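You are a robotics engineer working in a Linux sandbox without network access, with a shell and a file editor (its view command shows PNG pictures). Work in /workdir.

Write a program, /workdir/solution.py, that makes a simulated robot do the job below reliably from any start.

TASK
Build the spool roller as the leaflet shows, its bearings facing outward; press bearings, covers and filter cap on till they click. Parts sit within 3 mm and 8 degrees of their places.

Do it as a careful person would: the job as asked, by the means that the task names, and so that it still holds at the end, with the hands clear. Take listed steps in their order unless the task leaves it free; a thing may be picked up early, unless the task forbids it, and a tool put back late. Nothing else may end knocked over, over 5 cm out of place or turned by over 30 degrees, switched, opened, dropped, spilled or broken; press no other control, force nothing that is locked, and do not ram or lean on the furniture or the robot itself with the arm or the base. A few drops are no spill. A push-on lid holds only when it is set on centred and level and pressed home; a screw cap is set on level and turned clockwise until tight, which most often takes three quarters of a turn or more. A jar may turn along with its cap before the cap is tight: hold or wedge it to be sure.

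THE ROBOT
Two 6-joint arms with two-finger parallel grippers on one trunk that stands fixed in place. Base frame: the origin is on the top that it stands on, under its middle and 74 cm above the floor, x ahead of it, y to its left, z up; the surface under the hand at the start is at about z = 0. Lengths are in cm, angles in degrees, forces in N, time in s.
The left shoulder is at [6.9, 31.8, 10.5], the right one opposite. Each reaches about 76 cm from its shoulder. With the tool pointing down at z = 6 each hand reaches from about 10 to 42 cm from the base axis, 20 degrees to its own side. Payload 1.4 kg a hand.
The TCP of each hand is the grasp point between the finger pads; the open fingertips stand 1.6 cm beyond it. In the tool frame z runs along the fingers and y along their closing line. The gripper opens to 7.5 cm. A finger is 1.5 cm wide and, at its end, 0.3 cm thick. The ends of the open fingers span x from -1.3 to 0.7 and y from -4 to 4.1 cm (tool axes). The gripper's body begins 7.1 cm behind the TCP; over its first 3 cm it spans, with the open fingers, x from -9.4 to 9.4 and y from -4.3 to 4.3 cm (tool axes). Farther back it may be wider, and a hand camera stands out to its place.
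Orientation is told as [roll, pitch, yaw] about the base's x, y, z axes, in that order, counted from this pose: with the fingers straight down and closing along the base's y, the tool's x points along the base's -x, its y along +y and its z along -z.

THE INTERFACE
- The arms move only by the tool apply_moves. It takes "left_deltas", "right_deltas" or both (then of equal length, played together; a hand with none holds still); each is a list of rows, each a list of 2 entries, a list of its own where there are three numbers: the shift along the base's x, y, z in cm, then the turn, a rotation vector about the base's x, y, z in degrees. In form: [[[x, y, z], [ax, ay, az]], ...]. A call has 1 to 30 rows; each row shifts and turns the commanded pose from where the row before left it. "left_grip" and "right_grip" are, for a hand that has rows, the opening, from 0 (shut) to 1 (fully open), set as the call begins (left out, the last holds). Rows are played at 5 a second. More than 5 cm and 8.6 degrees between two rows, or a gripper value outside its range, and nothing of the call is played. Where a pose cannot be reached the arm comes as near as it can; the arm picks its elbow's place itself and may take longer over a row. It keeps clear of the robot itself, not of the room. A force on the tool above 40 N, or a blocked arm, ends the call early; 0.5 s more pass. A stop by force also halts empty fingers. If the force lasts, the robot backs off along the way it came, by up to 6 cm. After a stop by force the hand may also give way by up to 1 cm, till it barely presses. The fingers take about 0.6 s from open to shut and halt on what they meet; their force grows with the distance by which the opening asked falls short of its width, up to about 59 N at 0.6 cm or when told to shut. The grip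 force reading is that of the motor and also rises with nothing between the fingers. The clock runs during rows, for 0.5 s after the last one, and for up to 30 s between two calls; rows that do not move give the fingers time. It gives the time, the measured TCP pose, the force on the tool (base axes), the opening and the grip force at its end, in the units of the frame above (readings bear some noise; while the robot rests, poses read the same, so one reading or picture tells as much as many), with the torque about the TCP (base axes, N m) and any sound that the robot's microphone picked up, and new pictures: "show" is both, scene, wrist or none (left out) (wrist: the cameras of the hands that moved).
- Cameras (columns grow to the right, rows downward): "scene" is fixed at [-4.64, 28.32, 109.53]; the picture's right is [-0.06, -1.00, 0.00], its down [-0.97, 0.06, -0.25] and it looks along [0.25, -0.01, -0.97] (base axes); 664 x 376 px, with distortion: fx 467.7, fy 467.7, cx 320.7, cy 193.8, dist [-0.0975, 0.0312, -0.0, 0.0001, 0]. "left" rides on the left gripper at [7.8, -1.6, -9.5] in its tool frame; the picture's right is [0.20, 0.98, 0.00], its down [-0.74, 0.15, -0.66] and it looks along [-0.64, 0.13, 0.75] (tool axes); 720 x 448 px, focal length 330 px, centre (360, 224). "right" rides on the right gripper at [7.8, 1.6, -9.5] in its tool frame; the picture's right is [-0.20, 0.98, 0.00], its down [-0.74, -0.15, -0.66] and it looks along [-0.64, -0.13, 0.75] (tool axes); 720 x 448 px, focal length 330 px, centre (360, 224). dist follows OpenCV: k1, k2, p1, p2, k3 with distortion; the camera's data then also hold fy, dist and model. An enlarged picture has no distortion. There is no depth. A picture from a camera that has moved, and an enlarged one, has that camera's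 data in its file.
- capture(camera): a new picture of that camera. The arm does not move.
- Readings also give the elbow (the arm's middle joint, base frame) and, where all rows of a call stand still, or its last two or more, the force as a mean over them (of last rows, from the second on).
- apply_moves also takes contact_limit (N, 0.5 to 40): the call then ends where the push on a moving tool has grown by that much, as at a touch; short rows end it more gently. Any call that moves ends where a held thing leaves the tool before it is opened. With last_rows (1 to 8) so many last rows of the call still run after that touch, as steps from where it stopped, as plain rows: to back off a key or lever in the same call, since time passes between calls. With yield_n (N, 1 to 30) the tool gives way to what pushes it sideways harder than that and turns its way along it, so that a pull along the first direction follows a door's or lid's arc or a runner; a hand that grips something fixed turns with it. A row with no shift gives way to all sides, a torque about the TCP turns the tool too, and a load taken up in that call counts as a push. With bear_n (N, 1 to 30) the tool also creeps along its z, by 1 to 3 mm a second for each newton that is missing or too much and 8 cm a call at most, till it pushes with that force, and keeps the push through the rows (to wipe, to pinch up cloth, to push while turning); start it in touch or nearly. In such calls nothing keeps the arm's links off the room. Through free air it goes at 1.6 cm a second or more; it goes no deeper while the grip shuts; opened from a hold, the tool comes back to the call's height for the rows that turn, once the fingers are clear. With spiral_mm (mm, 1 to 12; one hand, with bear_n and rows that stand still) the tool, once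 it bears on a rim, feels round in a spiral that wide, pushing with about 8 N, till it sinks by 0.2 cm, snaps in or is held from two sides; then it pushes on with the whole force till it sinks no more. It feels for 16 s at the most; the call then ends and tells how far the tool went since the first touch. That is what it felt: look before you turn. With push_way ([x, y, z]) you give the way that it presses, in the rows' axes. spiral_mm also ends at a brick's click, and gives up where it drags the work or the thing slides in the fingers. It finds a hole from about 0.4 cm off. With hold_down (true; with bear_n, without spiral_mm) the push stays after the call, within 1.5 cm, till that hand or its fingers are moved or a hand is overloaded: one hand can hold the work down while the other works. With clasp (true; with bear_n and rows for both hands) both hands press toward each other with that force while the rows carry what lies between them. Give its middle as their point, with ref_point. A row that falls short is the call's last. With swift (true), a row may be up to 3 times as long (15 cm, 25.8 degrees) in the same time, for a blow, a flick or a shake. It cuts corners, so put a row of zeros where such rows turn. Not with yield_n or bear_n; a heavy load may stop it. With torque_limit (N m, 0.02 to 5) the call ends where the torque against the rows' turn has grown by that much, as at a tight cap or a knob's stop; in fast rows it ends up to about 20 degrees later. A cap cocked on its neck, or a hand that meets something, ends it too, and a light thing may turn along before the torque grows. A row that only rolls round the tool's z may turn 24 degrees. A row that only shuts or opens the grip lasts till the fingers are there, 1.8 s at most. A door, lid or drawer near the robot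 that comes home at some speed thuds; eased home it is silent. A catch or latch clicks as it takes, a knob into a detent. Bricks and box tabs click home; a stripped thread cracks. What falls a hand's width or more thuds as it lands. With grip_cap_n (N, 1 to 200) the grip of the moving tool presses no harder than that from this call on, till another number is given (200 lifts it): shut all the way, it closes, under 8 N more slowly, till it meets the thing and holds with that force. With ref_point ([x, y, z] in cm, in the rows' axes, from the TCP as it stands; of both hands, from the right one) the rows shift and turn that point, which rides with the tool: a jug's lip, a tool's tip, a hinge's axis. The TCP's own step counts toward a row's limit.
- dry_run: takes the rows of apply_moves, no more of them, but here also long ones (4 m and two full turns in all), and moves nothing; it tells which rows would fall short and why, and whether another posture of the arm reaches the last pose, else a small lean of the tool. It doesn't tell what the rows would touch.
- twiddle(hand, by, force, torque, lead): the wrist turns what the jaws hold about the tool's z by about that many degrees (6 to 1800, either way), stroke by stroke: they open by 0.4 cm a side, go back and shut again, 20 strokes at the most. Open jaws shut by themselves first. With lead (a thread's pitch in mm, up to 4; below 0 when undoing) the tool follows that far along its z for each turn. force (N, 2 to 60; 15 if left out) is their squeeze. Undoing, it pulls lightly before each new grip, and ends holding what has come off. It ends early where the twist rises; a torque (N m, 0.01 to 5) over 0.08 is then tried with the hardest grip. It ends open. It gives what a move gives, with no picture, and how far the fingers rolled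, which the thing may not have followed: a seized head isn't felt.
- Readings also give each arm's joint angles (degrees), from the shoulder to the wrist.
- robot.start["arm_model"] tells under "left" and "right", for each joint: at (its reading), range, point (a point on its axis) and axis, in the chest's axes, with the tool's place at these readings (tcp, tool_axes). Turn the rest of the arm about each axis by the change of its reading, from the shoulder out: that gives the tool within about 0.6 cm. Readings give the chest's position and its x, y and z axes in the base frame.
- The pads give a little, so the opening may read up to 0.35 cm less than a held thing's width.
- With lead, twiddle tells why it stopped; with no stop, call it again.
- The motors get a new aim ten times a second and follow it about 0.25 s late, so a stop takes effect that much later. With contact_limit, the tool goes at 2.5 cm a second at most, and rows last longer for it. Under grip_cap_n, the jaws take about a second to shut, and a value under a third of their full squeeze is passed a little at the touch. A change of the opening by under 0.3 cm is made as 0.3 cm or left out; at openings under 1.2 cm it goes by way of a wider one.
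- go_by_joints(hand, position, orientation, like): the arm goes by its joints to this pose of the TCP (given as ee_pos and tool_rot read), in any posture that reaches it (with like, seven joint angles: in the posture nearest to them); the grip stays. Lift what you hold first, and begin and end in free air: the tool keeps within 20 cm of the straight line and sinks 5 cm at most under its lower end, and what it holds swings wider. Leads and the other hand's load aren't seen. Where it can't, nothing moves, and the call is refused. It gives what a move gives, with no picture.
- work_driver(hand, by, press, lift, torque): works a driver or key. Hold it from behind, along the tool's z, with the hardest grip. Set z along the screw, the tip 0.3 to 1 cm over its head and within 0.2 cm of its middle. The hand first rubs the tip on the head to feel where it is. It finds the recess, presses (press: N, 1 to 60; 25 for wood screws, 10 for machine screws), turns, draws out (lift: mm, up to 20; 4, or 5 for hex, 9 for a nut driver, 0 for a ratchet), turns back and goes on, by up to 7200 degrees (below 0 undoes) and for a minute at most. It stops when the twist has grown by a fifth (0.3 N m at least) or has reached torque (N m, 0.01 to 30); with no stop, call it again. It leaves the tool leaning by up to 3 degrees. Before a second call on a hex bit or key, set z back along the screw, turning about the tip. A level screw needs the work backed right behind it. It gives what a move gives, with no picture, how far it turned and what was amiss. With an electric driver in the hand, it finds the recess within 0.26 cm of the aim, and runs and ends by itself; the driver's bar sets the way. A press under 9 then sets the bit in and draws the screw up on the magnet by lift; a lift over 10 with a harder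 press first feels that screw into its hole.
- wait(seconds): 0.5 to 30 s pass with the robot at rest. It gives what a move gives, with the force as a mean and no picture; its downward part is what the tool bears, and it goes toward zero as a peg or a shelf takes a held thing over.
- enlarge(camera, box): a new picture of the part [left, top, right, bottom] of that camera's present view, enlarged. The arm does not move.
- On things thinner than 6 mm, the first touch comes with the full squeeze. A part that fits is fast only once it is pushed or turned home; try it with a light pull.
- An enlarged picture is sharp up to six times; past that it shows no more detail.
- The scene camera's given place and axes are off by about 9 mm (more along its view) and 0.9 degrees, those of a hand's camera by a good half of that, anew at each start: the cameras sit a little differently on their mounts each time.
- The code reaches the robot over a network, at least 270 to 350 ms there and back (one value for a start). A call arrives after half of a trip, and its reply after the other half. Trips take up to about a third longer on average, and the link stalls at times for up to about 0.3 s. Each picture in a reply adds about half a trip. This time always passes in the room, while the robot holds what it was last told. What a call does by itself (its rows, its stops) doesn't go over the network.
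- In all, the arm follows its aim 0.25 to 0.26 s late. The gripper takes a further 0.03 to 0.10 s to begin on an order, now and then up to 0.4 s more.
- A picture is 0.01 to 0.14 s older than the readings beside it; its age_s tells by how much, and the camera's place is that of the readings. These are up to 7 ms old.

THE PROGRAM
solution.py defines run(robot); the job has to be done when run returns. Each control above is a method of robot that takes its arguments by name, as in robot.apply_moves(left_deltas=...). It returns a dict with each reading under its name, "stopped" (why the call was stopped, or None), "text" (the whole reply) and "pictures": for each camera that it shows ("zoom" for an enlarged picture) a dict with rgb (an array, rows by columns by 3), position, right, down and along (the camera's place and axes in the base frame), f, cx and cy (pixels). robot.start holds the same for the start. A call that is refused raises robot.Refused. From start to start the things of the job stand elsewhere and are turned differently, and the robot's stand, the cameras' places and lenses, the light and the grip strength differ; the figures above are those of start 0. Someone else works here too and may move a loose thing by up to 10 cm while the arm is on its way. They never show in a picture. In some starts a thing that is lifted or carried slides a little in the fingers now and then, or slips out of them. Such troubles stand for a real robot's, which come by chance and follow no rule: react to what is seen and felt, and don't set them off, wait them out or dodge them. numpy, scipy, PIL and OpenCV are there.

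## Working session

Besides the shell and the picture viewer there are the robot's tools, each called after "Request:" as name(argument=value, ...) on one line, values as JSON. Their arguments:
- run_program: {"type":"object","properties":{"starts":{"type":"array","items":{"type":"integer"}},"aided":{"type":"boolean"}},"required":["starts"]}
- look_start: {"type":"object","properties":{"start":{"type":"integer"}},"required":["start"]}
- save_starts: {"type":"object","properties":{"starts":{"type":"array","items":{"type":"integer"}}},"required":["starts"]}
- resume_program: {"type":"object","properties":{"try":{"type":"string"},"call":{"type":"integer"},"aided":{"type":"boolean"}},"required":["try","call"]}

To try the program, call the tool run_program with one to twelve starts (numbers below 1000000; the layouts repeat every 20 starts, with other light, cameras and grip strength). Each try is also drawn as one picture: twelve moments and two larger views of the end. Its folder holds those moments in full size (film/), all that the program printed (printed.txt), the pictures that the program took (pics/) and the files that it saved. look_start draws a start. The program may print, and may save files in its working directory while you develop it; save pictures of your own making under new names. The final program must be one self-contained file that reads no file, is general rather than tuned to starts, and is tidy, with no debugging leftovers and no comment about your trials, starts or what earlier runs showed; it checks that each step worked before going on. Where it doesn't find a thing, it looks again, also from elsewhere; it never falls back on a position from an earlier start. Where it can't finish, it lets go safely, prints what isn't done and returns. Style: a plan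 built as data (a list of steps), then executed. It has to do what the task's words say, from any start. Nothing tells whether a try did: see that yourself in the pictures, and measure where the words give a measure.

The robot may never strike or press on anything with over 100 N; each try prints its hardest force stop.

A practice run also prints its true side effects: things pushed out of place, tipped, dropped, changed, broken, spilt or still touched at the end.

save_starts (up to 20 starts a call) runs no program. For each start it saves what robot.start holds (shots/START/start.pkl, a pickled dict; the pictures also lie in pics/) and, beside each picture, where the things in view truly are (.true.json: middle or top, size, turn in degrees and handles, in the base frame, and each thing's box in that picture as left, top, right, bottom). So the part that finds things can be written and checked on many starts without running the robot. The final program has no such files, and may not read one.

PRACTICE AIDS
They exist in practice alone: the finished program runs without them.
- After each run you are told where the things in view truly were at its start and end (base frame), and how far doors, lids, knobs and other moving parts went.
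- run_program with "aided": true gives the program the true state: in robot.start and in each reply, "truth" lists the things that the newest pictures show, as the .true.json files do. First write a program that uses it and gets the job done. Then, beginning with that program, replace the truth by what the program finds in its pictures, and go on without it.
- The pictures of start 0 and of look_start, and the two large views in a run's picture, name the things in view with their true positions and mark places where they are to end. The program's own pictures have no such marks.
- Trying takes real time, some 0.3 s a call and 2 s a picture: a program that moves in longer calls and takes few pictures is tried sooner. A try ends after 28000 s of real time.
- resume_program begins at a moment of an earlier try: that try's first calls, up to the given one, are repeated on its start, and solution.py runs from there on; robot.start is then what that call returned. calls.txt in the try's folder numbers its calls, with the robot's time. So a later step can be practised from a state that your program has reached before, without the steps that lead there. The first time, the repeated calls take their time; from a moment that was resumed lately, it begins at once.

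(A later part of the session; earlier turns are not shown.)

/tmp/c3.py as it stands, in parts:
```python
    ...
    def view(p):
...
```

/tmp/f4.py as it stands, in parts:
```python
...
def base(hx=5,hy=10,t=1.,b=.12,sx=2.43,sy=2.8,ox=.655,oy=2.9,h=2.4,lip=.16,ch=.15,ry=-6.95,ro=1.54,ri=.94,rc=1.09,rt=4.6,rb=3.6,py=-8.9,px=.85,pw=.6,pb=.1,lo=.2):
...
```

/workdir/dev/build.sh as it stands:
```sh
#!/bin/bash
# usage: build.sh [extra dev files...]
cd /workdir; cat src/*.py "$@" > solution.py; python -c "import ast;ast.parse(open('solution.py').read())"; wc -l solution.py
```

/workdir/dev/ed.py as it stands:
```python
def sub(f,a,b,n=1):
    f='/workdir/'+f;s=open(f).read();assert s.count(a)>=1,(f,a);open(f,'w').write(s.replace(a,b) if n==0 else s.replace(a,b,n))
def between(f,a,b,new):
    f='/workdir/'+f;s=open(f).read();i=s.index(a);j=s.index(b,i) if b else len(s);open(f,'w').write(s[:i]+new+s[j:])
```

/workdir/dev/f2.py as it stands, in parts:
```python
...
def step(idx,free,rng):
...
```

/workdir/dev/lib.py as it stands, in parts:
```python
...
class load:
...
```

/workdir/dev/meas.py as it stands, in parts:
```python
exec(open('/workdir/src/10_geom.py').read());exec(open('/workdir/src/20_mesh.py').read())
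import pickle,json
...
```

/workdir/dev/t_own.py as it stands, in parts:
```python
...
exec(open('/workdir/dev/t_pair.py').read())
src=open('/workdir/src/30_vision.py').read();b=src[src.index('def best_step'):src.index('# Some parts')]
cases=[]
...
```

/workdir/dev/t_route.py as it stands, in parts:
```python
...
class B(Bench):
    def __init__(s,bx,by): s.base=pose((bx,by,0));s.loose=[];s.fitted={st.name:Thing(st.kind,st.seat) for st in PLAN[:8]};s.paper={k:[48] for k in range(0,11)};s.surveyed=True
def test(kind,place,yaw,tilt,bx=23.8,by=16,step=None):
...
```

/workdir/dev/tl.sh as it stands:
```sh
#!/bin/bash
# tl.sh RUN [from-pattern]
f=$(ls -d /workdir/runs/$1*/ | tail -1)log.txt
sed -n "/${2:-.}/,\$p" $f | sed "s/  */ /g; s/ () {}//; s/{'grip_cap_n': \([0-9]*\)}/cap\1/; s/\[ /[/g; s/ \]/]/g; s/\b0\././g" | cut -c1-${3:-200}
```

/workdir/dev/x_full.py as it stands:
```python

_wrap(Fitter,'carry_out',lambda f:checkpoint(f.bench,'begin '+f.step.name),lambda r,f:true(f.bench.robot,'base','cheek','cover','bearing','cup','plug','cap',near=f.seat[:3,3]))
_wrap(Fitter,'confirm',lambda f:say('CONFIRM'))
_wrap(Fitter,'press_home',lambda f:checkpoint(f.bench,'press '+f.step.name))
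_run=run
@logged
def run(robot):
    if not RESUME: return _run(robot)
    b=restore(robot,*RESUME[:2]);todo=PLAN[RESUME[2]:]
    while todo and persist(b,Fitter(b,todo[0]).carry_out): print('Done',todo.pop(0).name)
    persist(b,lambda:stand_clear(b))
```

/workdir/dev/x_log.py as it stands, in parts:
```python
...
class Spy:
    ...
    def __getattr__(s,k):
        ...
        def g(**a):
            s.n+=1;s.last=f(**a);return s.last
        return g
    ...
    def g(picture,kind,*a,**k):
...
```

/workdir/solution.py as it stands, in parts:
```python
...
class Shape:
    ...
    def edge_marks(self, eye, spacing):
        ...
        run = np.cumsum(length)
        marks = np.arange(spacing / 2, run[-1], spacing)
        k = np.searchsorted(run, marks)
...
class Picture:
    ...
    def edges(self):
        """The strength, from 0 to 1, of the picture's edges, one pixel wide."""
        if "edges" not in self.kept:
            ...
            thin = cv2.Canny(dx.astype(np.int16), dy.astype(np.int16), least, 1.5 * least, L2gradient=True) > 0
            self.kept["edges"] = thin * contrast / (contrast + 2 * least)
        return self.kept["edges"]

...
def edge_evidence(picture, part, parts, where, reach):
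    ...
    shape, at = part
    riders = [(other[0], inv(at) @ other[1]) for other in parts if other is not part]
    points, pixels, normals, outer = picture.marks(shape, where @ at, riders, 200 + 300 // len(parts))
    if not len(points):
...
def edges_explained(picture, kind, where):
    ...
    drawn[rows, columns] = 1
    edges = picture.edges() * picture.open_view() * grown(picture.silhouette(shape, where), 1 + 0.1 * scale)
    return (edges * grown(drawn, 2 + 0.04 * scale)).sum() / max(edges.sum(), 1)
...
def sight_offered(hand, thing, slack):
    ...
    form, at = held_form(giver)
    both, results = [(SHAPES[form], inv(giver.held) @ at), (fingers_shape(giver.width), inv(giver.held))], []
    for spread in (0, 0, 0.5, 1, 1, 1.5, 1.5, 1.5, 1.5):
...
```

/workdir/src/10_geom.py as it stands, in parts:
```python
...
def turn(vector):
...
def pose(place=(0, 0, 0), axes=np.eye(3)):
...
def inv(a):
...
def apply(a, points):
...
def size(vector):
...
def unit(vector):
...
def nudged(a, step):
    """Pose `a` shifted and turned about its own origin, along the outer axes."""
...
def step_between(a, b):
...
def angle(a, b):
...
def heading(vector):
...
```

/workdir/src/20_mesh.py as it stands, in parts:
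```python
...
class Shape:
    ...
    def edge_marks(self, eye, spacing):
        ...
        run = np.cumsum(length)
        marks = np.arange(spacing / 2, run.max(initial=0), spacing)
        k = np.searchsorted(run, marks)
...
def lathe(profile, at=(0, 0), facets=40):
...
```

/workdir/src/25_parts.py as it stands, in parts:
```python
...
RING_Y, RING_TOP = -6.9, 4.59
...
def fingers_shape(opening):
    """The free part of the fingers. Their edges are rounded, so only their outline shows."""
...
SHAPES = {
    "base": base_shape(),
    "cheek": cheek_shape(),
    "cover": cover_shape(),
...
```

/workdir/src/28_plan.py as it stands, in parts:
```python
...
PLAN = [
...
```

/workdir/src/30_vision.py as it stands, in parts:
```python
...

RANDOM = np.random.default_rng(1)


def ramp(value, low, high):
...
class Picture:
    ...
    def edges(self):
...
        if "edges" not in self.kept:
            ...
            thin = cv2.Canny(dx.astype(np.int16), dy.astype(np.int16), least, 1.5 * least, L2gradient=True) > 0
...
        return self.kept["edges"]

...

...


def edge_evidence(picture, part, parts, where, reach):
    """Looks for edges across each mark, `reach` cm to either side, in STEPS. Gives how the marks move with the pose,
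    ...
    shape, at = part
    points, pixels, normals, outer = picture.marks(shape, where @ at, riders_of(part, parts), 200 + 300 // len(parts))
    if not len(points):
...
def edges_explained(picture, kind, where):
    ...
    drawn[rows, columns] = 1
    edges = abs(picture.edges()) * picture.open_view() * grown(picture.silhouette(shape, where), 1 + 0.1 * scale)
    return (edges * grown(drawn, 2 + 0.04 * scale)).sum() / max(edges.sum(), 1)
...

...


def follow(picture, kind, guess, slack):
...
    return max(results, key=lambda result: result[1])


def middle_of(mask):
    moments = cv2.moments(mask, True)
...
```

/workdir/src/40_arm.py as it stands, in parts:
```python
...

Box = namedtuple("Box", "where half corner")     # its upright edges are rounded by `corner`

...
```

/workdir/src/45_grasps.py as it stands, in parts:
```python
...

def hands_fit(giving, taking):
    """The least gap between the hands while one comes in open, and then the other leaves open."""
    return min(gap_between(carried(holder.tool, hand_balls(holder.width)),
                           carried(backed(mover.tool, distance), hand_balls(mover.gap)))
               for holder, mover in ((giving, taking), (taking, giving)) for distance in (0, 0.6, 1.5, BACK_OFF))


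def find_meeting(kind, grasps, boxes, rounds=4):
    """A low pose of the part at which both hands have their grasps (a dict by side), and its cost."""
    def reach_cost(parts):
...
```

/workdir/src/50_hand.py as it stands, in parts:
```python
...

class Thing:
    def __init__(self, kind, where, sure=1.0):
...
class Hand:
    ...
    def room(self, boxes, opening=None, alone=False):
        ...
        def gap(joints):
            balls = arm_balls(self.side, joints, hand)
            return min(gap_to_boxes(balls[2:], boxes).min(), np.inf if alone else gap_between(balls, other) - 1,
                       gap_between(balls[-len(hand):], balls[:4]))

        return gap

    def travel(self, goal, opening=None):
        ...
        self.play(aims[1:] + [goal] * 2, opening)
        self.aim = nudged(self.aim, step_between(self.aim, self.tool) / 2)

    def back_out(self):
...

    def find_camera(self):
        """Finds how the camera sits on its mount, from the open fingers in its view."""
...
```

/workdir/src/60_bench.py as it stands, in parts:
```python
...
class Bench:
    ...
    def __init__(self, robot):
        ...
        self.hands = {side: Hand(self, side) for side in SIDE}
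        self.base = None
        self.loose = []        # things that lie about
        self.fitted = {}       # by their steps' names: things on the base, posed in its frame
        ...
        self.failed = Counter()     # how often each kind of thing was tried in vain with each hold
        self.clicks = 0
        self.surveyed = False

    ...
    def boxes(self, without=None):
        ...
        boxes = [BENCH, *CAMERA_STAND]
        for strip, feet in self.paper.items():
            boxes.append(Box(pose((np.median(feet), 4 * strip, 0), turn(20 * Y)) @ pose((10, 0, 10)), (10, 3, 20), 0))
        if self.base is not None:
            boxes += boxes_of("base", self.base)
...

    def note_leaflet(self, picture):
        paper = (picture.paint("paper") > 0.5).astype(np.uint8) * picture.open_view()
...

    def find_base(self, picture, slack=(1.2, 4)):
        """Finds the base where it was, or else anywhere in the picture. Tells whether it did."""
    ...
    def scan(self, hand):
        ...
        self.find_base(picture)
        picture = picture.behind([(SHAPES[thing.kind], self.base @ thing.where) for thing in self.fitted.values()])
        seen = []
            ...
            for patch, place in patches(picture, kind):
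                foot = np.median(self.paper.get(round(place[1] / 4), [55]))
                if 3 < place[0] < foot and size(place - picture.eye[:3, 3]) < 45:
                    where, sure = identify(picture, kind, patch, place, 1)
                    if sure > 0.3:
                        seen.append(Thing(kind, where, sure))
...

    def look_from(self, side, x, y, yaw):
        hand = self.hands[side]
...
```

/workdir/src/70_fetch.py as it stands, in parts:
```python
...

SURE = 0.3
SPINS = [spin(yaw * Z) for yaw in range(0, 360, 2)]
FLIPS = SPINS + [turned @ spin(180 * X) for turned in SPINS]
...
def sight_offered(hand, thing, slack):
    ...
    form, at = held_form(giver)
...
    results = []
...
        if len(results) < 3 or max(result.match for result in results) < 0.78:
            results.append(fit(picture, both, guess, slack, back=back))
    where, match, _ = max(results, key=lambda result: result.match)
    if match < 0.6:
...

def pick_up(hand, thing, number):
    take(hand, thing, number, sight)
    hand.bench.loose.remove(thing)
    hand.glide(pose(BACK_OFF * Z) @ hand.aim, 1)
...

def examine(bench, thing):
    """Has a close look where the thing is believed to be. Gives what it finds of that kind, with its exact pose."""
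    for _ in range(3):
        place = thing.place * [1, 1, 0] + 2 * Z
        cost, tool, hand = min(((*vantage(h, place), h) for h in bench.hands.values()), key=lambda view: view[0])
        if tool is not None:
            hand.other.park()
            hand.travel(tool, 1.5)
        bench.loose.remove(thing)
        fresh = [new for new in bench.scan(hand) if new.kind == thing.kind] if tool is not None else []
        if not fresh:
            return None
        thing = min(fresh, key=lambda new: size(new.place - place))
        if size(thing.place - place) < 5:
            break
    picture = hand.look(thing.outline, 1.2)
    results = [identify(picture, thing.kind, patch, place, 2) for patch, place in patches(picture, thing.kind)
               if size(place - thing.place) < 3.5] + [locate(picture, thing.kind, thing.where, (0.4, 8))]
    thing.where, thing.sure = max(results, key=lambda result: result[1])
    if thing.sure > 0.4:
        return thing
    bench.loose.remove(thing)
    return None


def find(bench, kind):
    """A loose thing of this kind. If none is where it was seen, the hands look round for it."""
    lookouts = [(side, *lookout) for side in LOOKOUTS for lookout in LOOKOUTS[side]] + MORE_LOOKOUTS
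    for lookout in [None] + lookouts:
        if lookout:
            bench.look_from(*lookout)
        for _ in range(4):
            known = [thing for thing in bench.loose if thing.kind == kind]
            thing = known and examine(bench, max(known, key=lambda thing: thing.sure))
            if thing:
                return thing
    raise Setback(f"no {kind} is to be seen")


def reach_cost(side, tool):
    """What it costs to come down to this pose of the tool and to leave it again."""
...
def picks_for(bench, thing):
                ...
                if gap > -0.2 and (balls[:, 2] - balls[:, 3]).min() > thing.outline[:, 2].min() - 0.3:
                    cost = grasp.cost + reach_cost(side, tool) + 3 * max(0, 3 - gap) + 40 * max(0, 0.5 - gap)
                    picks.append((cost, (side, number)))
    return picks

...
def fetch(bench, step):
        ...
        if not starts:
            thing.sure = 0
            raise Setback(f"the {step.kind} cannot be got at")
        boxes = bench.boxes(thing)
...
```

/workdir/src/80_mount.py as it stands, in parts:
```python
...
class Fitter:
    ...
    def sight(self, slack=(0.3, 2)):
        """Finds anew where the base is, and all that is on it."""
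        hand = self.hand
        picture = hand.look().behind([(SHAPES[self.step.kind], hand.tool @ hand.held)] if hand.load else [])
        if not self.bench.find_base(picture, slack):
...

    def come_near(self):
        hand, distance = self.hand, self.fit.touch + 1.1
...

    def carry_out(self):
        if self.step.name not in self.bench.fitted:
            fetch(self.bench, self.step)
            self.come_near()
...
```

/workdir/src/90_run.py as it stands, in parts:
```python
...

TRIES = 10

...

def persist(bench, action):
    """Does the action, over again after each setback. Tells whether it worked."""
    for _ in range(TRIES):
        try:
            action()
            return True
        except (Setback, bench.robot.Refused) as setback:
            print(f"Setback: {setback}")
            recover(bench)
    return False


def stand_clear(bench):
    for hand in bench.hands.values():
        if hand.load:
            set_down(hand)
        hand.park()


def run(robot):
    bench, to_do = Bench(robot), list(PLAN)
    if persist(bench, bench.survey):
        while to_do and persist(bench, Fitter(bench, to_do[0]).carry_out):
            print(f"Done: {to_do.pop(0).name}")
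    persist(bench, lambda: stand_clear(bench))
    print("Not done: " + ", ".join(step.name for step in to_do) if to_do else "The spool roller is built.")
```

```bash
cd /workdir && cat > /tmp/e.py <<'E'
exec(open('/workdir/dev/ed.py').read())
f='src/30_vision.py'
sub(f,'''        """The strength, from 0 to 1, of the picture's edges, one pixel wide."""''','''        """The picture's edges, one pixel wide, as complex numbers: strength from 0 to 1, and twice the angle."""''')
sub(f,'''            self.kept["edges"] = thin * contrast / (contrast + 2 * least)
''','''            way = np.exp(1j * np.angle(((dx + 1j * dy) ** 2).sum(2)))
            self.kept["edges"] = thin * way * contrast / (contrast + 2 * least)
''')
sub(f,'edges = picture.edges() * picture.open_view()','edges = abs(picture.edges()) * picture.open_view()')
between(f,'def follow(','def middle_of','''def other_guesses(picture, parts, guess, reach, count):
    """The guess, shifted by up to `reach` to where the parts' edges have most edges of the picture along them."""
    ray, found = guess[:3, 3] - picture.eye[:3, 3], []
    spectrum = np.fft.fft2(picture.edges() * picture.open_view())
    for deeper in (0, -0.6 * reach, 0.6 * reach):
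        where, drawn = pose(deeper * unit(ray)) @ guess, np.zeros(spectrum.shape, complex)
        scale = picture.focal / max(apply(inv(picture.eye), where[:3, 3])[2], 5)
        for part in parts:
            _, pixels, normals, _ = picture.marks(part[0], where @ part[1], riders_of(part, parts))
            drawn[tuple(np.rint(pixels).astype(int).T[::-1])] = (normals @ [1, 1j]) ** 2
        overlap = np.fft.fftshift(np.fft.ifft2(spectrum * np.fft.fft2(drawn).conj()).real) / (abs(drawn).sum() + 20)
        overlap = cv2.GaussianBlur(overlap, (0, 0), 0.08 * scale + 1)
        for peak in np.argwhere(overlap == cv2.dilate(overlap, np.ones((int(1.4 * scale) + 3,) * 2)))[:2000]:
            shift = picture.eye[:3, :2] @ (peak[::-1] - picture.extent / 2) / scale
            if size(shift) < reach:
                found.append((overlap[tuple(peak)] * (0.08 * scale + 1), pose(shift) @ where))
    return [where for _, where in sorted(found, key=lambda option: -option[0])[:count]]


def follow(picture, kind, guess, slack):
    """Like `locate`, but it also tries from farther off."""
    results = [locate(picture, kind, guess, slack)]
    if results[0][1] < 0.55:
        results += [locate(picture, kind, other, slack)
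                    for other in other_guesses(picture, [(SHAPES[kind], pose())], guess, 3 * slack[0], 4)]
    return max(results, key=lambda result: result[1])


''')
sub(f,'''    riders = [(other[0], inv(at) @ other[1]) for other in parts if other is not part]
    points, pixels, normals, outer = picture.marks(shape, where @ at, riders, 200''','''    points, pixels, normals, outer = picture.marks(shape, where @ at, riders_of(part, parts), 200''')
sub(f,'def edge_evidence(','''def riders_of(part, parts):
    return [(other[0], inv(part[1]) @ other[1]) for other in parts if other is not part]


def edge_evidence(''')
sub('src/20_mesh.py','np.arange(spacing / 2, run[-1], spacing)','np.arange(spacing / 2, run.max(initial=0), spacing)')
f='src/70_fetch.py'
between(f,'    both, results = [(SHAPES[form]','    where, match, _ = max(results','''    both = [(SHAPES[form], inv(giver.held) @ at), (fingers_shape(giver.width), inv(giver.held))]
    results = []
    for guess in [thing.where] + other_guesses(picture, both[:1], thing.where, 4 * slack[0], 8):
        if len(results) < 3 or max(result.match for result in results) < 0.78:
            results.append(fit(picture, both, guess, slack, back=back))
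''')
E
python /tmp/e.py; cat > dev/t_off.py <<'E'
exec(open('/workdir/dev/lib.py').read())
def pairs(run):
    P=load(run)
    for n,e in enumerate(P.L[:400]):
        if e['fits'] and e['fits'][0][0][-1][0]=='hand' and e['fits'][0][4][0]>1: yield P,n
def redo(P,n,cnt=4,sel=1):
    p,q=P[n],P[n+1];parts,guess,res,m,slack=p.e['fits'][0];kind,held,_=q.e['held'];anchor=q.e['tool']@held
    both=[(SHAPES[parts[0][0]],parts[0][1]),(fingers_shape(q.e['width']),inv(held))]
    back=LookBack(q.behind([(SHAPES[kind],anchor)]),anchor,fingers_shape(p.e['width']),p.e['tool'])
    best=max(p.e['fits'],key=lambda f:f[3]);G=other_guesses(p,both[:sel],guess,4.8,cnt)
    return p,both,back,guess,best,G,kind
if __name__=='__main__':
  for run in sys.argv[1:]:
    for P,n in pairs(run):
        p,both,back,guess,best,G,kind=redo(P,n);G2=redo(P,n,4,2)[5];sg=1 if p.e['side']=='right' else -1
        lat=lambda g:size(np.cross((g-best[2])[:3,3],unit(g[:3,3]-p.eye[:3,3])))
        print(run[-2:],n,kind[:4],'m%.2f'%best[3],np.round(sg*(best[2]-guess)[:3,3],1),'lat',np.round([lat(g) for g in G],1),np.round([lat(g) for g in G2],1),*( [np.round([fit(p,both,g,(1.2,5),back=back).match for g in G+G2],2)] if best[3]<.8 else []))
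E
python dev/t_off.py 023_start35 | sed 's/  */ /g'
```

```text
35 15 chee m0.88 [-0.8 1.6 -0.2] lat [0.4 0.5 0.1 3.3] [0.6 0.4 0.2 1.4]
35 27 chee m0.94 [-0.8 1. 0.1] lat [0.9 0.3 0.7 0.3] [0.9 0.7 0.3 3.1]
35 52 chee m0.81 [-0.8 2.2 2. ] lat [0.5 1.8 0.1 0.4] [0.7 0.5 0.3 1.8]
35 64 chee m0.93 [-1.1 1.6 2.5] lat [2.7 4.7 4.9 2.5] [0.3 0.2 3.8 2.3]
35 94 bear m0.88 [-0.5 1.5 -0.8] lat [0. 0.1 0.2 2.5] [0.1 0. 0.2 2.3]
35 121 bear m0.95 [-0.5 1.7 -0.8] lat [0. 0.2 0.1 3.1] [0.1 0. 0.2 2.9]
35 147 cove m0.92 [-0.7 2.2 -0.6] lat [0.5 0.2 1.1 1.6] [0.3 0.3 0.5 3. ]
35 184 bear m0.94 [-0.7 1.6 -0.8] lat [0.2 0.1 0.1 4.5] [0.1 0. 0.2 2.2]
35 209 bear m0.86 [-0.7 1.7 2.4] lat [0.3 0.3 0.4 3.9] [0. 0.1 0.3 3.9]
35 221 bear m0.99 [-1.6 2. 0.3] lat [2.9 2. 2.9 1.9] [0.3 0. 2.2 2.1]
35 229 bear m0.92 [-0.5 1.6 -0.6] lat [0.1 0.1 0.3 4.5] [0.1 0.3 0. 2.9]
35 239 bear m0.94 [-1.1 2.2 1.7] lat [1.8 2.1 3.5 1.9] [0.1 0.2 0.3 2.5]
35 275 cove m0.83 [-1.3 2. 2.3] lat [0. 0.1 0.3 6.1] [0. 0.1 2.6 1.5]
35 289 cove m0.82 [-1.1 1.6 -0.7] lat [0.1 0.5 0.1 6.6] [0.1 0.4 1.3 6.6]
35 317 cup m0.94 [-0.3 1.6 2.3] lat [0.2 0.2 0.3 3.4] [0.1 0.3 0.4 2.3]
35 329 cup m0.51 [-1.7 -2.1 0.8] lat [1.5 1.3 1.3 2.8] [1.5 1.3 1.3 3.5] [0.92 0.63 0.92 0.5 0.92 0.69 0.93 0.48]
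```

```bash
cd /workdir && cat > /tmp/t.py <<'E'
exec(open('/workdir/dev/lib.py').read())
def g(side,tool):
    j=joints_for(side,tool);h=hand_balls(3.0);B=arm_balls(side,j,h)
    D=cdist(B[-len(h)-3:,:3],B[:4,:3])-B[-len(h)-3:,3:]-B[:4,3];i,k=np.unravel_index(D.argmin(),D.shape)
    return round(D.min(),1),i-len(h)-3,k,j.round(),B[-len(h)-3:][i].round(1)
e=load('023_start36').L[267];print(g('left',e['tool']))
R=[]
for s in (21,24,28,32,35,36): R+=[g(e['side'],e['tool']) for e in load(f'023_start{s}').L[:400:2]]
for r in sorted(R,key=lambda r:r[0])[:12:2]: print(r)
E
python /tmp/t.py; grep -m1 "robot's body" runs/023_start36/log.txt | cut -c1-400;  dev/tl.sh 023_start32 "begin second far" 150 | grep -vE "fit |locate|identify|pic " | grep -B3 -m2 "finds no way"
```

```text
(np.float64(1.2), np.int64(-13), np.int64(0), array([-100.,  -24.,  147.,   66.,   63.,   70.]), array([ 6. , 40.3, 11.1,  2.2]))
(np.float64(-0.6), np.int64(-5), np.int64(1), array([  2., -18., 129.,  67.,  89.,   8.]), array([12. , 29.4, 19.2,  2.4]))
(np.float64(0.7), np.int64(-23), np.int64(0), array([ 16., -35., 143.,  68.,  85., -67.]), array([14.9, 28.9, 11.3,  1.4]))
(np.float64(0.8), np.int64(-23), np.int64(0), array([ 22., -33., 143.,  68.,  89., -61.]), array([14.9, 28.3, 11.3,  1.4]))
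(np.float64(1.2), np.int64(-38), np.int64(0), array([-33., -33., 136.,  77.,  89.,  58.]), array([14.3, 32.5, 13.1,  1.1]))
(np.float64(1.3), np.int64(-19), np.int64(0), array([ 23., -30., 143.,  65.,  89., -61.]), array([15.5, 27.9, 13.7,  2.1]))
(np.float64(1.6), np.int64(-6), np.int64(0), array([ 65., -50., 150.,  22.,  80.,  -8.]), array([10.1, 19.9, 11.2,  2.4]))
  SETBACK in play the left hand fell short left hand out of reach, approached as far as the arm can: row 1 (row 1: the arm would meet the robot's body; short by 0.3 cm and 0.0 degrees)
 #491 t860 l 7 (1.5,) {} [19.65 12.66 10.64] err [-.06 .04 -.36] F [.3 -.7 .] w 1.51 .1 
ROUTE bearing [('r', 30, 'lying'), ('l', 0, 'mount')] cpu 3
TAKE right bearing lying [19.07 11.12 .41]
SETBACK the right hand finds no way
--
 #505 t914 r 11 (1.5,) {} [18.39 9.24 10.89] err [-.21 -.08 .09] F [-1.1 -1.2 -.7] w 1.49 .1 
ROUTE bearing [('l', 28, 'lying'), ('r', 5, 'mount'), ('l', 10, 'mount')] cpu 3
TAKE left bearing lying [19.05 13.14 .83]
SETBACK the left hand finds no way
```

```bash
cd /workdir && cat > /tmp/e.py <<'E'
exec(open('/workdir/dev/ed.py').read())
f='src/70_fetch.py'
sub(f,'both[:1], thing.where','both, thing.where')
sub(f,'''def pick_up(hand, thing, number):
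''','''def pick_up(hand, thing, number):
    hand.other.park()
''')
between(f,'def examine(','def reach_cost','''def examine(bench, thing):
    """Has a close look where the thing is believed to be. Gives what it finds of that kind, with its exact pose."""
    place = thing.place * [1, 1, 0] + 2 * Z
    _, tool, hand = min(((*vantage(hand, place), hand) for hand in bench.hands.values()), key=lambda view: view[0])
    if tool is not None:
        hand.other.park()
        hand.travel(tool, 1.5)
    bench.loose.remove(thing)
    seen = bench.scan(hand) if tool is not None else []
    for new in sorted(seen, key=lambda new: size(new.place - place)):
        if new.kind == thing.kind and size(new.place - place) < 5:
            picture = hand.look(new.outline, 1.2)
            results = [identify(picture, new.kind, patch, at, 2) for patch, at in patches(picture, new.kind)
                       if size(at - new.place) < 3.5] + [locate(picture, new.kind, new.where, (0.4, 8))]
            new.where, new.sure = max(results, key=lambda result: result[1])
            if new.sure > 0.4:
                return new
            bench.loose.remove(new)
    bench.vain_looks.append(thing)
    return None


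def find(bench, kind):
    """A loose thing of this kind. If none is where it was seen, the hands look round for it."""
    def promise(thing):
        return thing.sure - 0.15 * sum(old.kind == kind and size(old.place - thing.place) < 3
                                       for old in bench.vain_looks)

    for _ in bench.look_round():
        for _ in range(6):
            known = [thing for thing in bench.loose if thing.kind == kind and promise(thing) > SURE]
            thing = known and examine(bench, max(known, key=promise))
            if thing:
                return thing
    raise DeadEnd(f"no {kind} is to be seen")


''')
sub(f,'''                    cost = grasp.cost + reach_cost(side, tool) + 3 * max(0, 3 - gap) + 40 * max(0, 0.5 - gap)
                    picks.append((cost, (side, number)))
''','''                    tight = 3 * max(0, 3 - gap) + 40 * max(0, 0.5 - gap) + 8 * max(0, 3 - own_gap(balls))
                    picks.append((grasp.cost + reach_cost(side, tool) + tight, (side, number)))
''')
sub(f,'''            thing.sure = 0
''','''            bench.vain_looks.append(thing)
''')
sub(f,'SURE = 0.3\n','')
sub('src/30_vision.py','RANDOM = np.random.default_rng(1)\n','RANDOM = np.random.default_rng(1)\nSURE = 0.3     # a thing counts as seen from here on\n')
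sub('src/40_arm.py','Box = namedtuple','''def own_gap(balls):
    """The gap between an arm's hand and its upper arm."""
    return gap_between(balls[sum(map(len, LINK_BALLS)):], balls[:4])


Box = namedtuple''')
f='src/50_hand.py'
between(f,'            return min(gap_to_boxes(balls[2:]','        return gap\n','''            to_other = np.inf if alone else gap_between(balls, other) - 1
            return min(gap_to_boxes(balls[2:], boxes).min(), to_other, own_gap(balls))

''')
sub(f,'class Thing:','''class DeadEnd(Exception):
    """The job cannot be finished."""


class Thing:''')
sub(f,'''        self.aim = nudged(self.aim, step_between(self.aim, self.tool) / 2)
''','''        drift = step_between(self.aim, self.tool)
        self.aim = nudged(self.aim, drift * max(0.5, 1 - 0.2 / max(size(drift[:3]), 0.2)))
''')
sub(f,'    def find_camera(self):','''    def look_past_load(self):
        return self.look().behind([(SHAPES[self.load.kind], self.tool @ self.held)] if self.load else [])

    def find_camera(self):''')
f='src/45_grasps.py'
between(f,'def hands_fit','def find_meeting','''def hands_fit(giving, taking):
    """The least gap between the hands while one comes in and shuts, and then the other opens and leaves."""
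    return min(gap_between(carried(holder.tool, hand_balls(holder.width)),
                           carried(backed(mover.tool, distance), hand_balls(opening)))
               for holder, mover in ((giving, taking), (taking, giving))
               for distance, opening in [(0, mover.width)] + [(far, mover.gap) for far in (0, 0.6, 1.5, BACK_OFF)])


''')
f='src/60_bench.py'
sub(f,'''        self.clicks = 0
''','''        self.vain_looks = []        # things that a close look did not bear out
        self.clicks = 0
''')
sub(f,'''        for strip, feet in self.paper.items():
            boxes.append(Box(pose((np.median(feet), 4 * strip, 0), turn(20 * Y)) @ pose((10, 0, 10)), (10, 3, 20), 0))
''','''        for strip in self.paper:
            foot = pose((self.leaflet_foot(4 * strip), 4 * strip, 0), turn(20 * Y))
            boxes.append(Box(foot @ pose((10, 0, 10)), (10, 3, 20), 0))
''')
sub(f,'    def note_leaflet(','''    def leaflet_foot(self, y):
        """How far ahead the bench is free at this y."""
        strip = round(y / 4)
        if strip not in self.paper:
            return 55
        return np.median([x for other, feet in self.paper.items() if abs(other - strip) < 3 for x in feet])

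    def note_leaflet(''')
between(f,'    def find_base(','        picture = picture.behind([(SHAPES[thing.kind], self.base','''    def base_guesses(self, picture):
        """Where else the base may be, the likeliest first."""
        if self.surveyed:
            yield from other_guesses(picture, self.assembly(), self.base, 4, 2)
        for patch, place in patches(picture, "base"):
            if 5 < place[0] < 48:
                guess = identify(picture, "base", patch, place, 1)[0]
                for flip in (1, -1):
                    yield pose(guess[:3, 3] * [1, 1, 0], turn(heading(flip * guess[:3, 0]) * Z))

    def is_right_way_round(self, picture, fitting):
        """Only the ring tells which way round the base is. Once that is known, it is kept."""
        if self.surveyed:
            return angle(fitting.where[:3, 0], self.base[:3, 0]) < 60
        ring = picture.pixels(apply(fitting.where, lathe([(1.5, RING_TOP)], (0, RING_Y))))
        in_view = ((ring > 0) & (ring < picture.extent)).all() and sample(picture.open_view(), ring).mean() > 0.7
        return in_view and fitting.match > 0.8

    def find_base(self, picture, slack=(1.2, 4)):
        """Finds the base where it was, or else anywhere in the picture. Tells whether it did."""
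        best = self.fit_assembly(picture, self.base, slack) if self.surveyed else Fitting(None, 0, [])
        for guess in self.base_guesses(picture) if best.match < 0.74 else []:
            other = self.fit_assembly(picture, guess, (1.2, 4))
            if other.match > max(0.7, best.match + 0.04) and self.is_right_way_round(picture, other):
                best = other
        if best.match > 0.65:
            self.base = best.where
            for thing, (_, at) in zip(self.fitted.values(), best.parts[1:]):
                thing.where = at
        return best.match > 0.65

    def scan(self, hand):
        """Takes a whole picture, brings what is known up to date with it, and gives the loose things in it."""
        picture = hand.look_past_load()
        if not self.surveyed:
            self.note_leaflet(picture)
        if self.find_base(picture):
            self.base_lost = False
''')
sub(f,'''                foot = np.median(self.paper.get(round(place[1] / 4), [55]))
                if 3 < place[0] < foot and size(place - picture.eye[:3, 3]) < 45:
''','''                if 3 < place[0] < self.leaflet_foot(place[1]) and size(place - picture.eye[:3, 3]) < 45:
''')
sub(f,'if sure > 0.3:','if sure > SURE:')
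sub(f,'''        self.base = None
''','''        self.base, self.base_lost = None, True
''')
between(f,'    def look_from(',None,'''    def look_round(self):
        """Yields at once, and then after each look from another lookout."""
        yield
        for side, x, y, yaw in [(side, *at) for side in LOOKOUTS for at in LOOKOUTS[side]] + 2 * MORE_LOOKOUTS:
            hand = self.hands[side]
            with suppress(Setback):
                hand.other.park()
                hand.travel(pointing_down((x, y, LOOKOUT_HEIGHT), yaw + RANDOM.normal(0, 8)), None if hand.load else 1.5)
                self.scan(hand)
            yield

    def seek_base(self):
        if all(self.base_lost for _ in self.look_round()):
            raise DeadEnd("the base is nowhere to be seen")

    def survey(self):
        for side, lookouts in LOOKOUTS.items():
            hand = self.hands[side]
            for number, (x, y, yaw) in enumerate(lookouts):
                hand.travel(pointing_down((x, y, LOOKOUT_HEIGHT), yaw), 1.5 if number else FULL_OPENING)
                if number == 0:
                    hand.find_camera()
                    hand.grip(1.5)
                self.scan(hand)
            hand.park()
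        self.seek_base()
        self.surveyed = True


''')
f='src/80_mount.py'
between(f,'''        hand = self.hand
        picture = hand.look().behind''','    def come_near','''        bench, before = self.bench, self.seat
        if not bench.find_base(self.hand.look_past_load(), slack):
            bench.base_lost = slack[0] > 1
            raise Setback("the base is not where it was")
        if size((self.seat - before)[:3, 3]) > 5 * slack[0]:
            raise Setback("the base has moved")

''')
sub(f,'''    def carry_out(self):
''','''    def carry_out(self):
        self.bench.seek_base()
''')
f='src/90_run.py'
between(f,'def persist(',None,'''def persist(bench, action):
    """Does the action, over again after each setback. Tells whether it worked."""
    bench.failed.clear()
    for _ in range(TRIES):
        try:
            action()
            return True
        except (Setback, bench.robot.Refused) as setback:
            print(f"Setback: {setback}")
            recover(bench)
        except DeadEnd as reason:
            print(f"Giving up: {reason}")
            break
    return False


def stand_clear(bench):
    for hand in bench.hands.values():
        if hand.load:
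            set_down(hand)
        hand.park()


def run(robot):
    bench, to_do = Bench(robot), list(PLAN)
    if persist(bench, bench.survey):
        while to_do and persist(bench, Fitter(bench, to_do[0]).carry_out):
            print(f"Done: {to_do.pop(0).name}")
    persist(bench, lambda: stand_clear(bench))
    print("Not done: " + ", ".join(step.name for step in to_do) if to_do else "The spool roller is built.")
''')
sub(f,'TRIES = 10','TRIES = 14')
sub('dev/x_log.py',"            s.n+=1;s.last=f(**a);return s.last","            s.n+=1;assert s.n<1500,'too long';s.last=f(**a);return s.last")
E
python /tmp/e.py; sed -i 's/s.surveyed=True/s.surveyed=True;s.vain_looks=[]/' dev/t_route.py; python dev/t_route.py | cut -c1-170; cat > /tmp/t.py <<'E'
exec(open('/workdir/dev/lib.py').read())
for d in sorted(glob.glob('/workdir/runs/02[03]*')):
    P=load(d.split('/')[-1]);b=Bench.__new__(Bench);b.base=None;b.fitted={};b.surveyed=False;o=[]
    for n in (1,2,4,5,6,7):
        if b.find_base(P[n]): o.append('%d:%s y%.0f'%(n,b.base[:2,3].round(),heading(b.base[:3,0])))
    print(d[-7:],*o)
E
python /tmp/t.py
```

```text
cheek (30, 45, 2) 30 0 6 [('l', 2, 'edges'), ('r', 13, 'corner'), ('l', 0, 'mount')] ['gap 2.86 z 9 c 9', 'gap 2.09 z 10 c 10'] 4s
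cheek (40, 55, 2) 200 10 3 [('l', 5, 'edges'), ('r', 16, 'corner'), ('l', 1, 'mount')] ['gap 0.65 z 9 c 13', 'gap 2.09 z 10 c 10'] 4s
cover (33, -10, 2) 30 0 8 [('r', 4, 'rib'), ('l', 0, 'mount')] ['gap 0.66 z 6 c 7'] 3s
cover (39, 9, 2) 70 0 22 [('l', 7, 'rib'), ('r', 32, 'end'), ('l', 0, 'mount')] ['gap 2.78 z 7 c 7', 'gap 1.15 z 9 c 10'] 4s
bearing (24, 0, 2) 0 0 18 [('r', 24, 'lying'), ('l', 12, 'mount')] ['gap 0.37 z 6 c 8'] 3s
bearing (20, 34, 1) 0 0 8 [('l', 33, 'lying'), ('r', 18, 'mount'), ('l', 3, 'mount')] ['gap 0.37 z 6 c 9', 'gap 0.41 z 9 c 9'] 3s
bearing (14, 20, 1) 30 90 3 [('l', 6, 'mount')] [] 1s
cup (30, 50, 2) 0 0 20 [('l', 0, 'mount')] [] 0s
cup (30, 50, 2) 50 90 5 [('l', 79, 'side'), ('r', 36, 'bottom'), ('l', 7, 'mount')] ['gap 0.70 z 6 c 9', 'gap 0.40 z 18 c 20'] 6s
cup (20, 50, 2) 0 180 21 None None 8s
plug (30, 50, 2) 0 0 20 [('l', 0, 'mount')] [] 0s
plug (30, 50, 2) 50 90 5 [('l', 78, 'side'), ('r', 12, 'mount'), ('l', 38, 'bottom')] ['gap 0.47 z 6 c 8', 'gap 0.97 z 11 c 17'] 5s
plug (20, 50, 2) 0 180 21 [('l', 37, 'bottom')] [] 0s
cap (30, 50, 2) 0 0 20 [('l', 0, 'mount')] [] 0s
cap (30, 50, 2) 50 90 7 [('l', 79, 'side'), ('r', 48, 'bottom'), ('l', 2, 'mount')] ['gap 0.73 z 6 c 10', 'gap 0.55 z 11 c 16'] 7s
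cap (20, 50, 2) 0 180 21 None None 8s
cup (30, 60, 1.4) 200 60 5 [('l', 103, 'side'), ('r', 120, 'side'), ('l', 9, 'mount')] ['gap 0.23 z 8 c 10', 'gap 0.53 z 9 c 12'] 5s
cap (40, 55, 2) 130 25 3 [('l', 103, 'side'), ('r', 132, 'side'), ('l', 3, 'mount')] ['gap 0.36 z 8 c 10', 'gap 0.77 z 8 c 11'] 5s
_start0 2:[27. 28.] y4 6:[28. 25.] y-3
_start3 6:[28. 25.] y-4
_start5 2:[28. 22.] y4 6:[29. 21.] y2
start21 2:[29. 19.] y-2 7:[29. 16.] y3
start24 7:[29. 15.] y-1
start28 2:[23. 25.] y3 6:[25. 26.] y6 7:[23. 25.] y6
start32 2:[29. 22.] y-1 6:[29. 21.] y-1
start35 6:[29. 26.] y-3
start36 2:[29. 26.] y1 6:[28. 25.] y-1
```

```bash
cd /workdir && dev/build.sh dev/x_log.py dev/x_full.py; rm -rf runs/023*/pics runs/02[012]*/pics; df -h . | tail -1
```

```text
1910 solution.py
/dev/vda        252G  4.0G   78G   5% /
```

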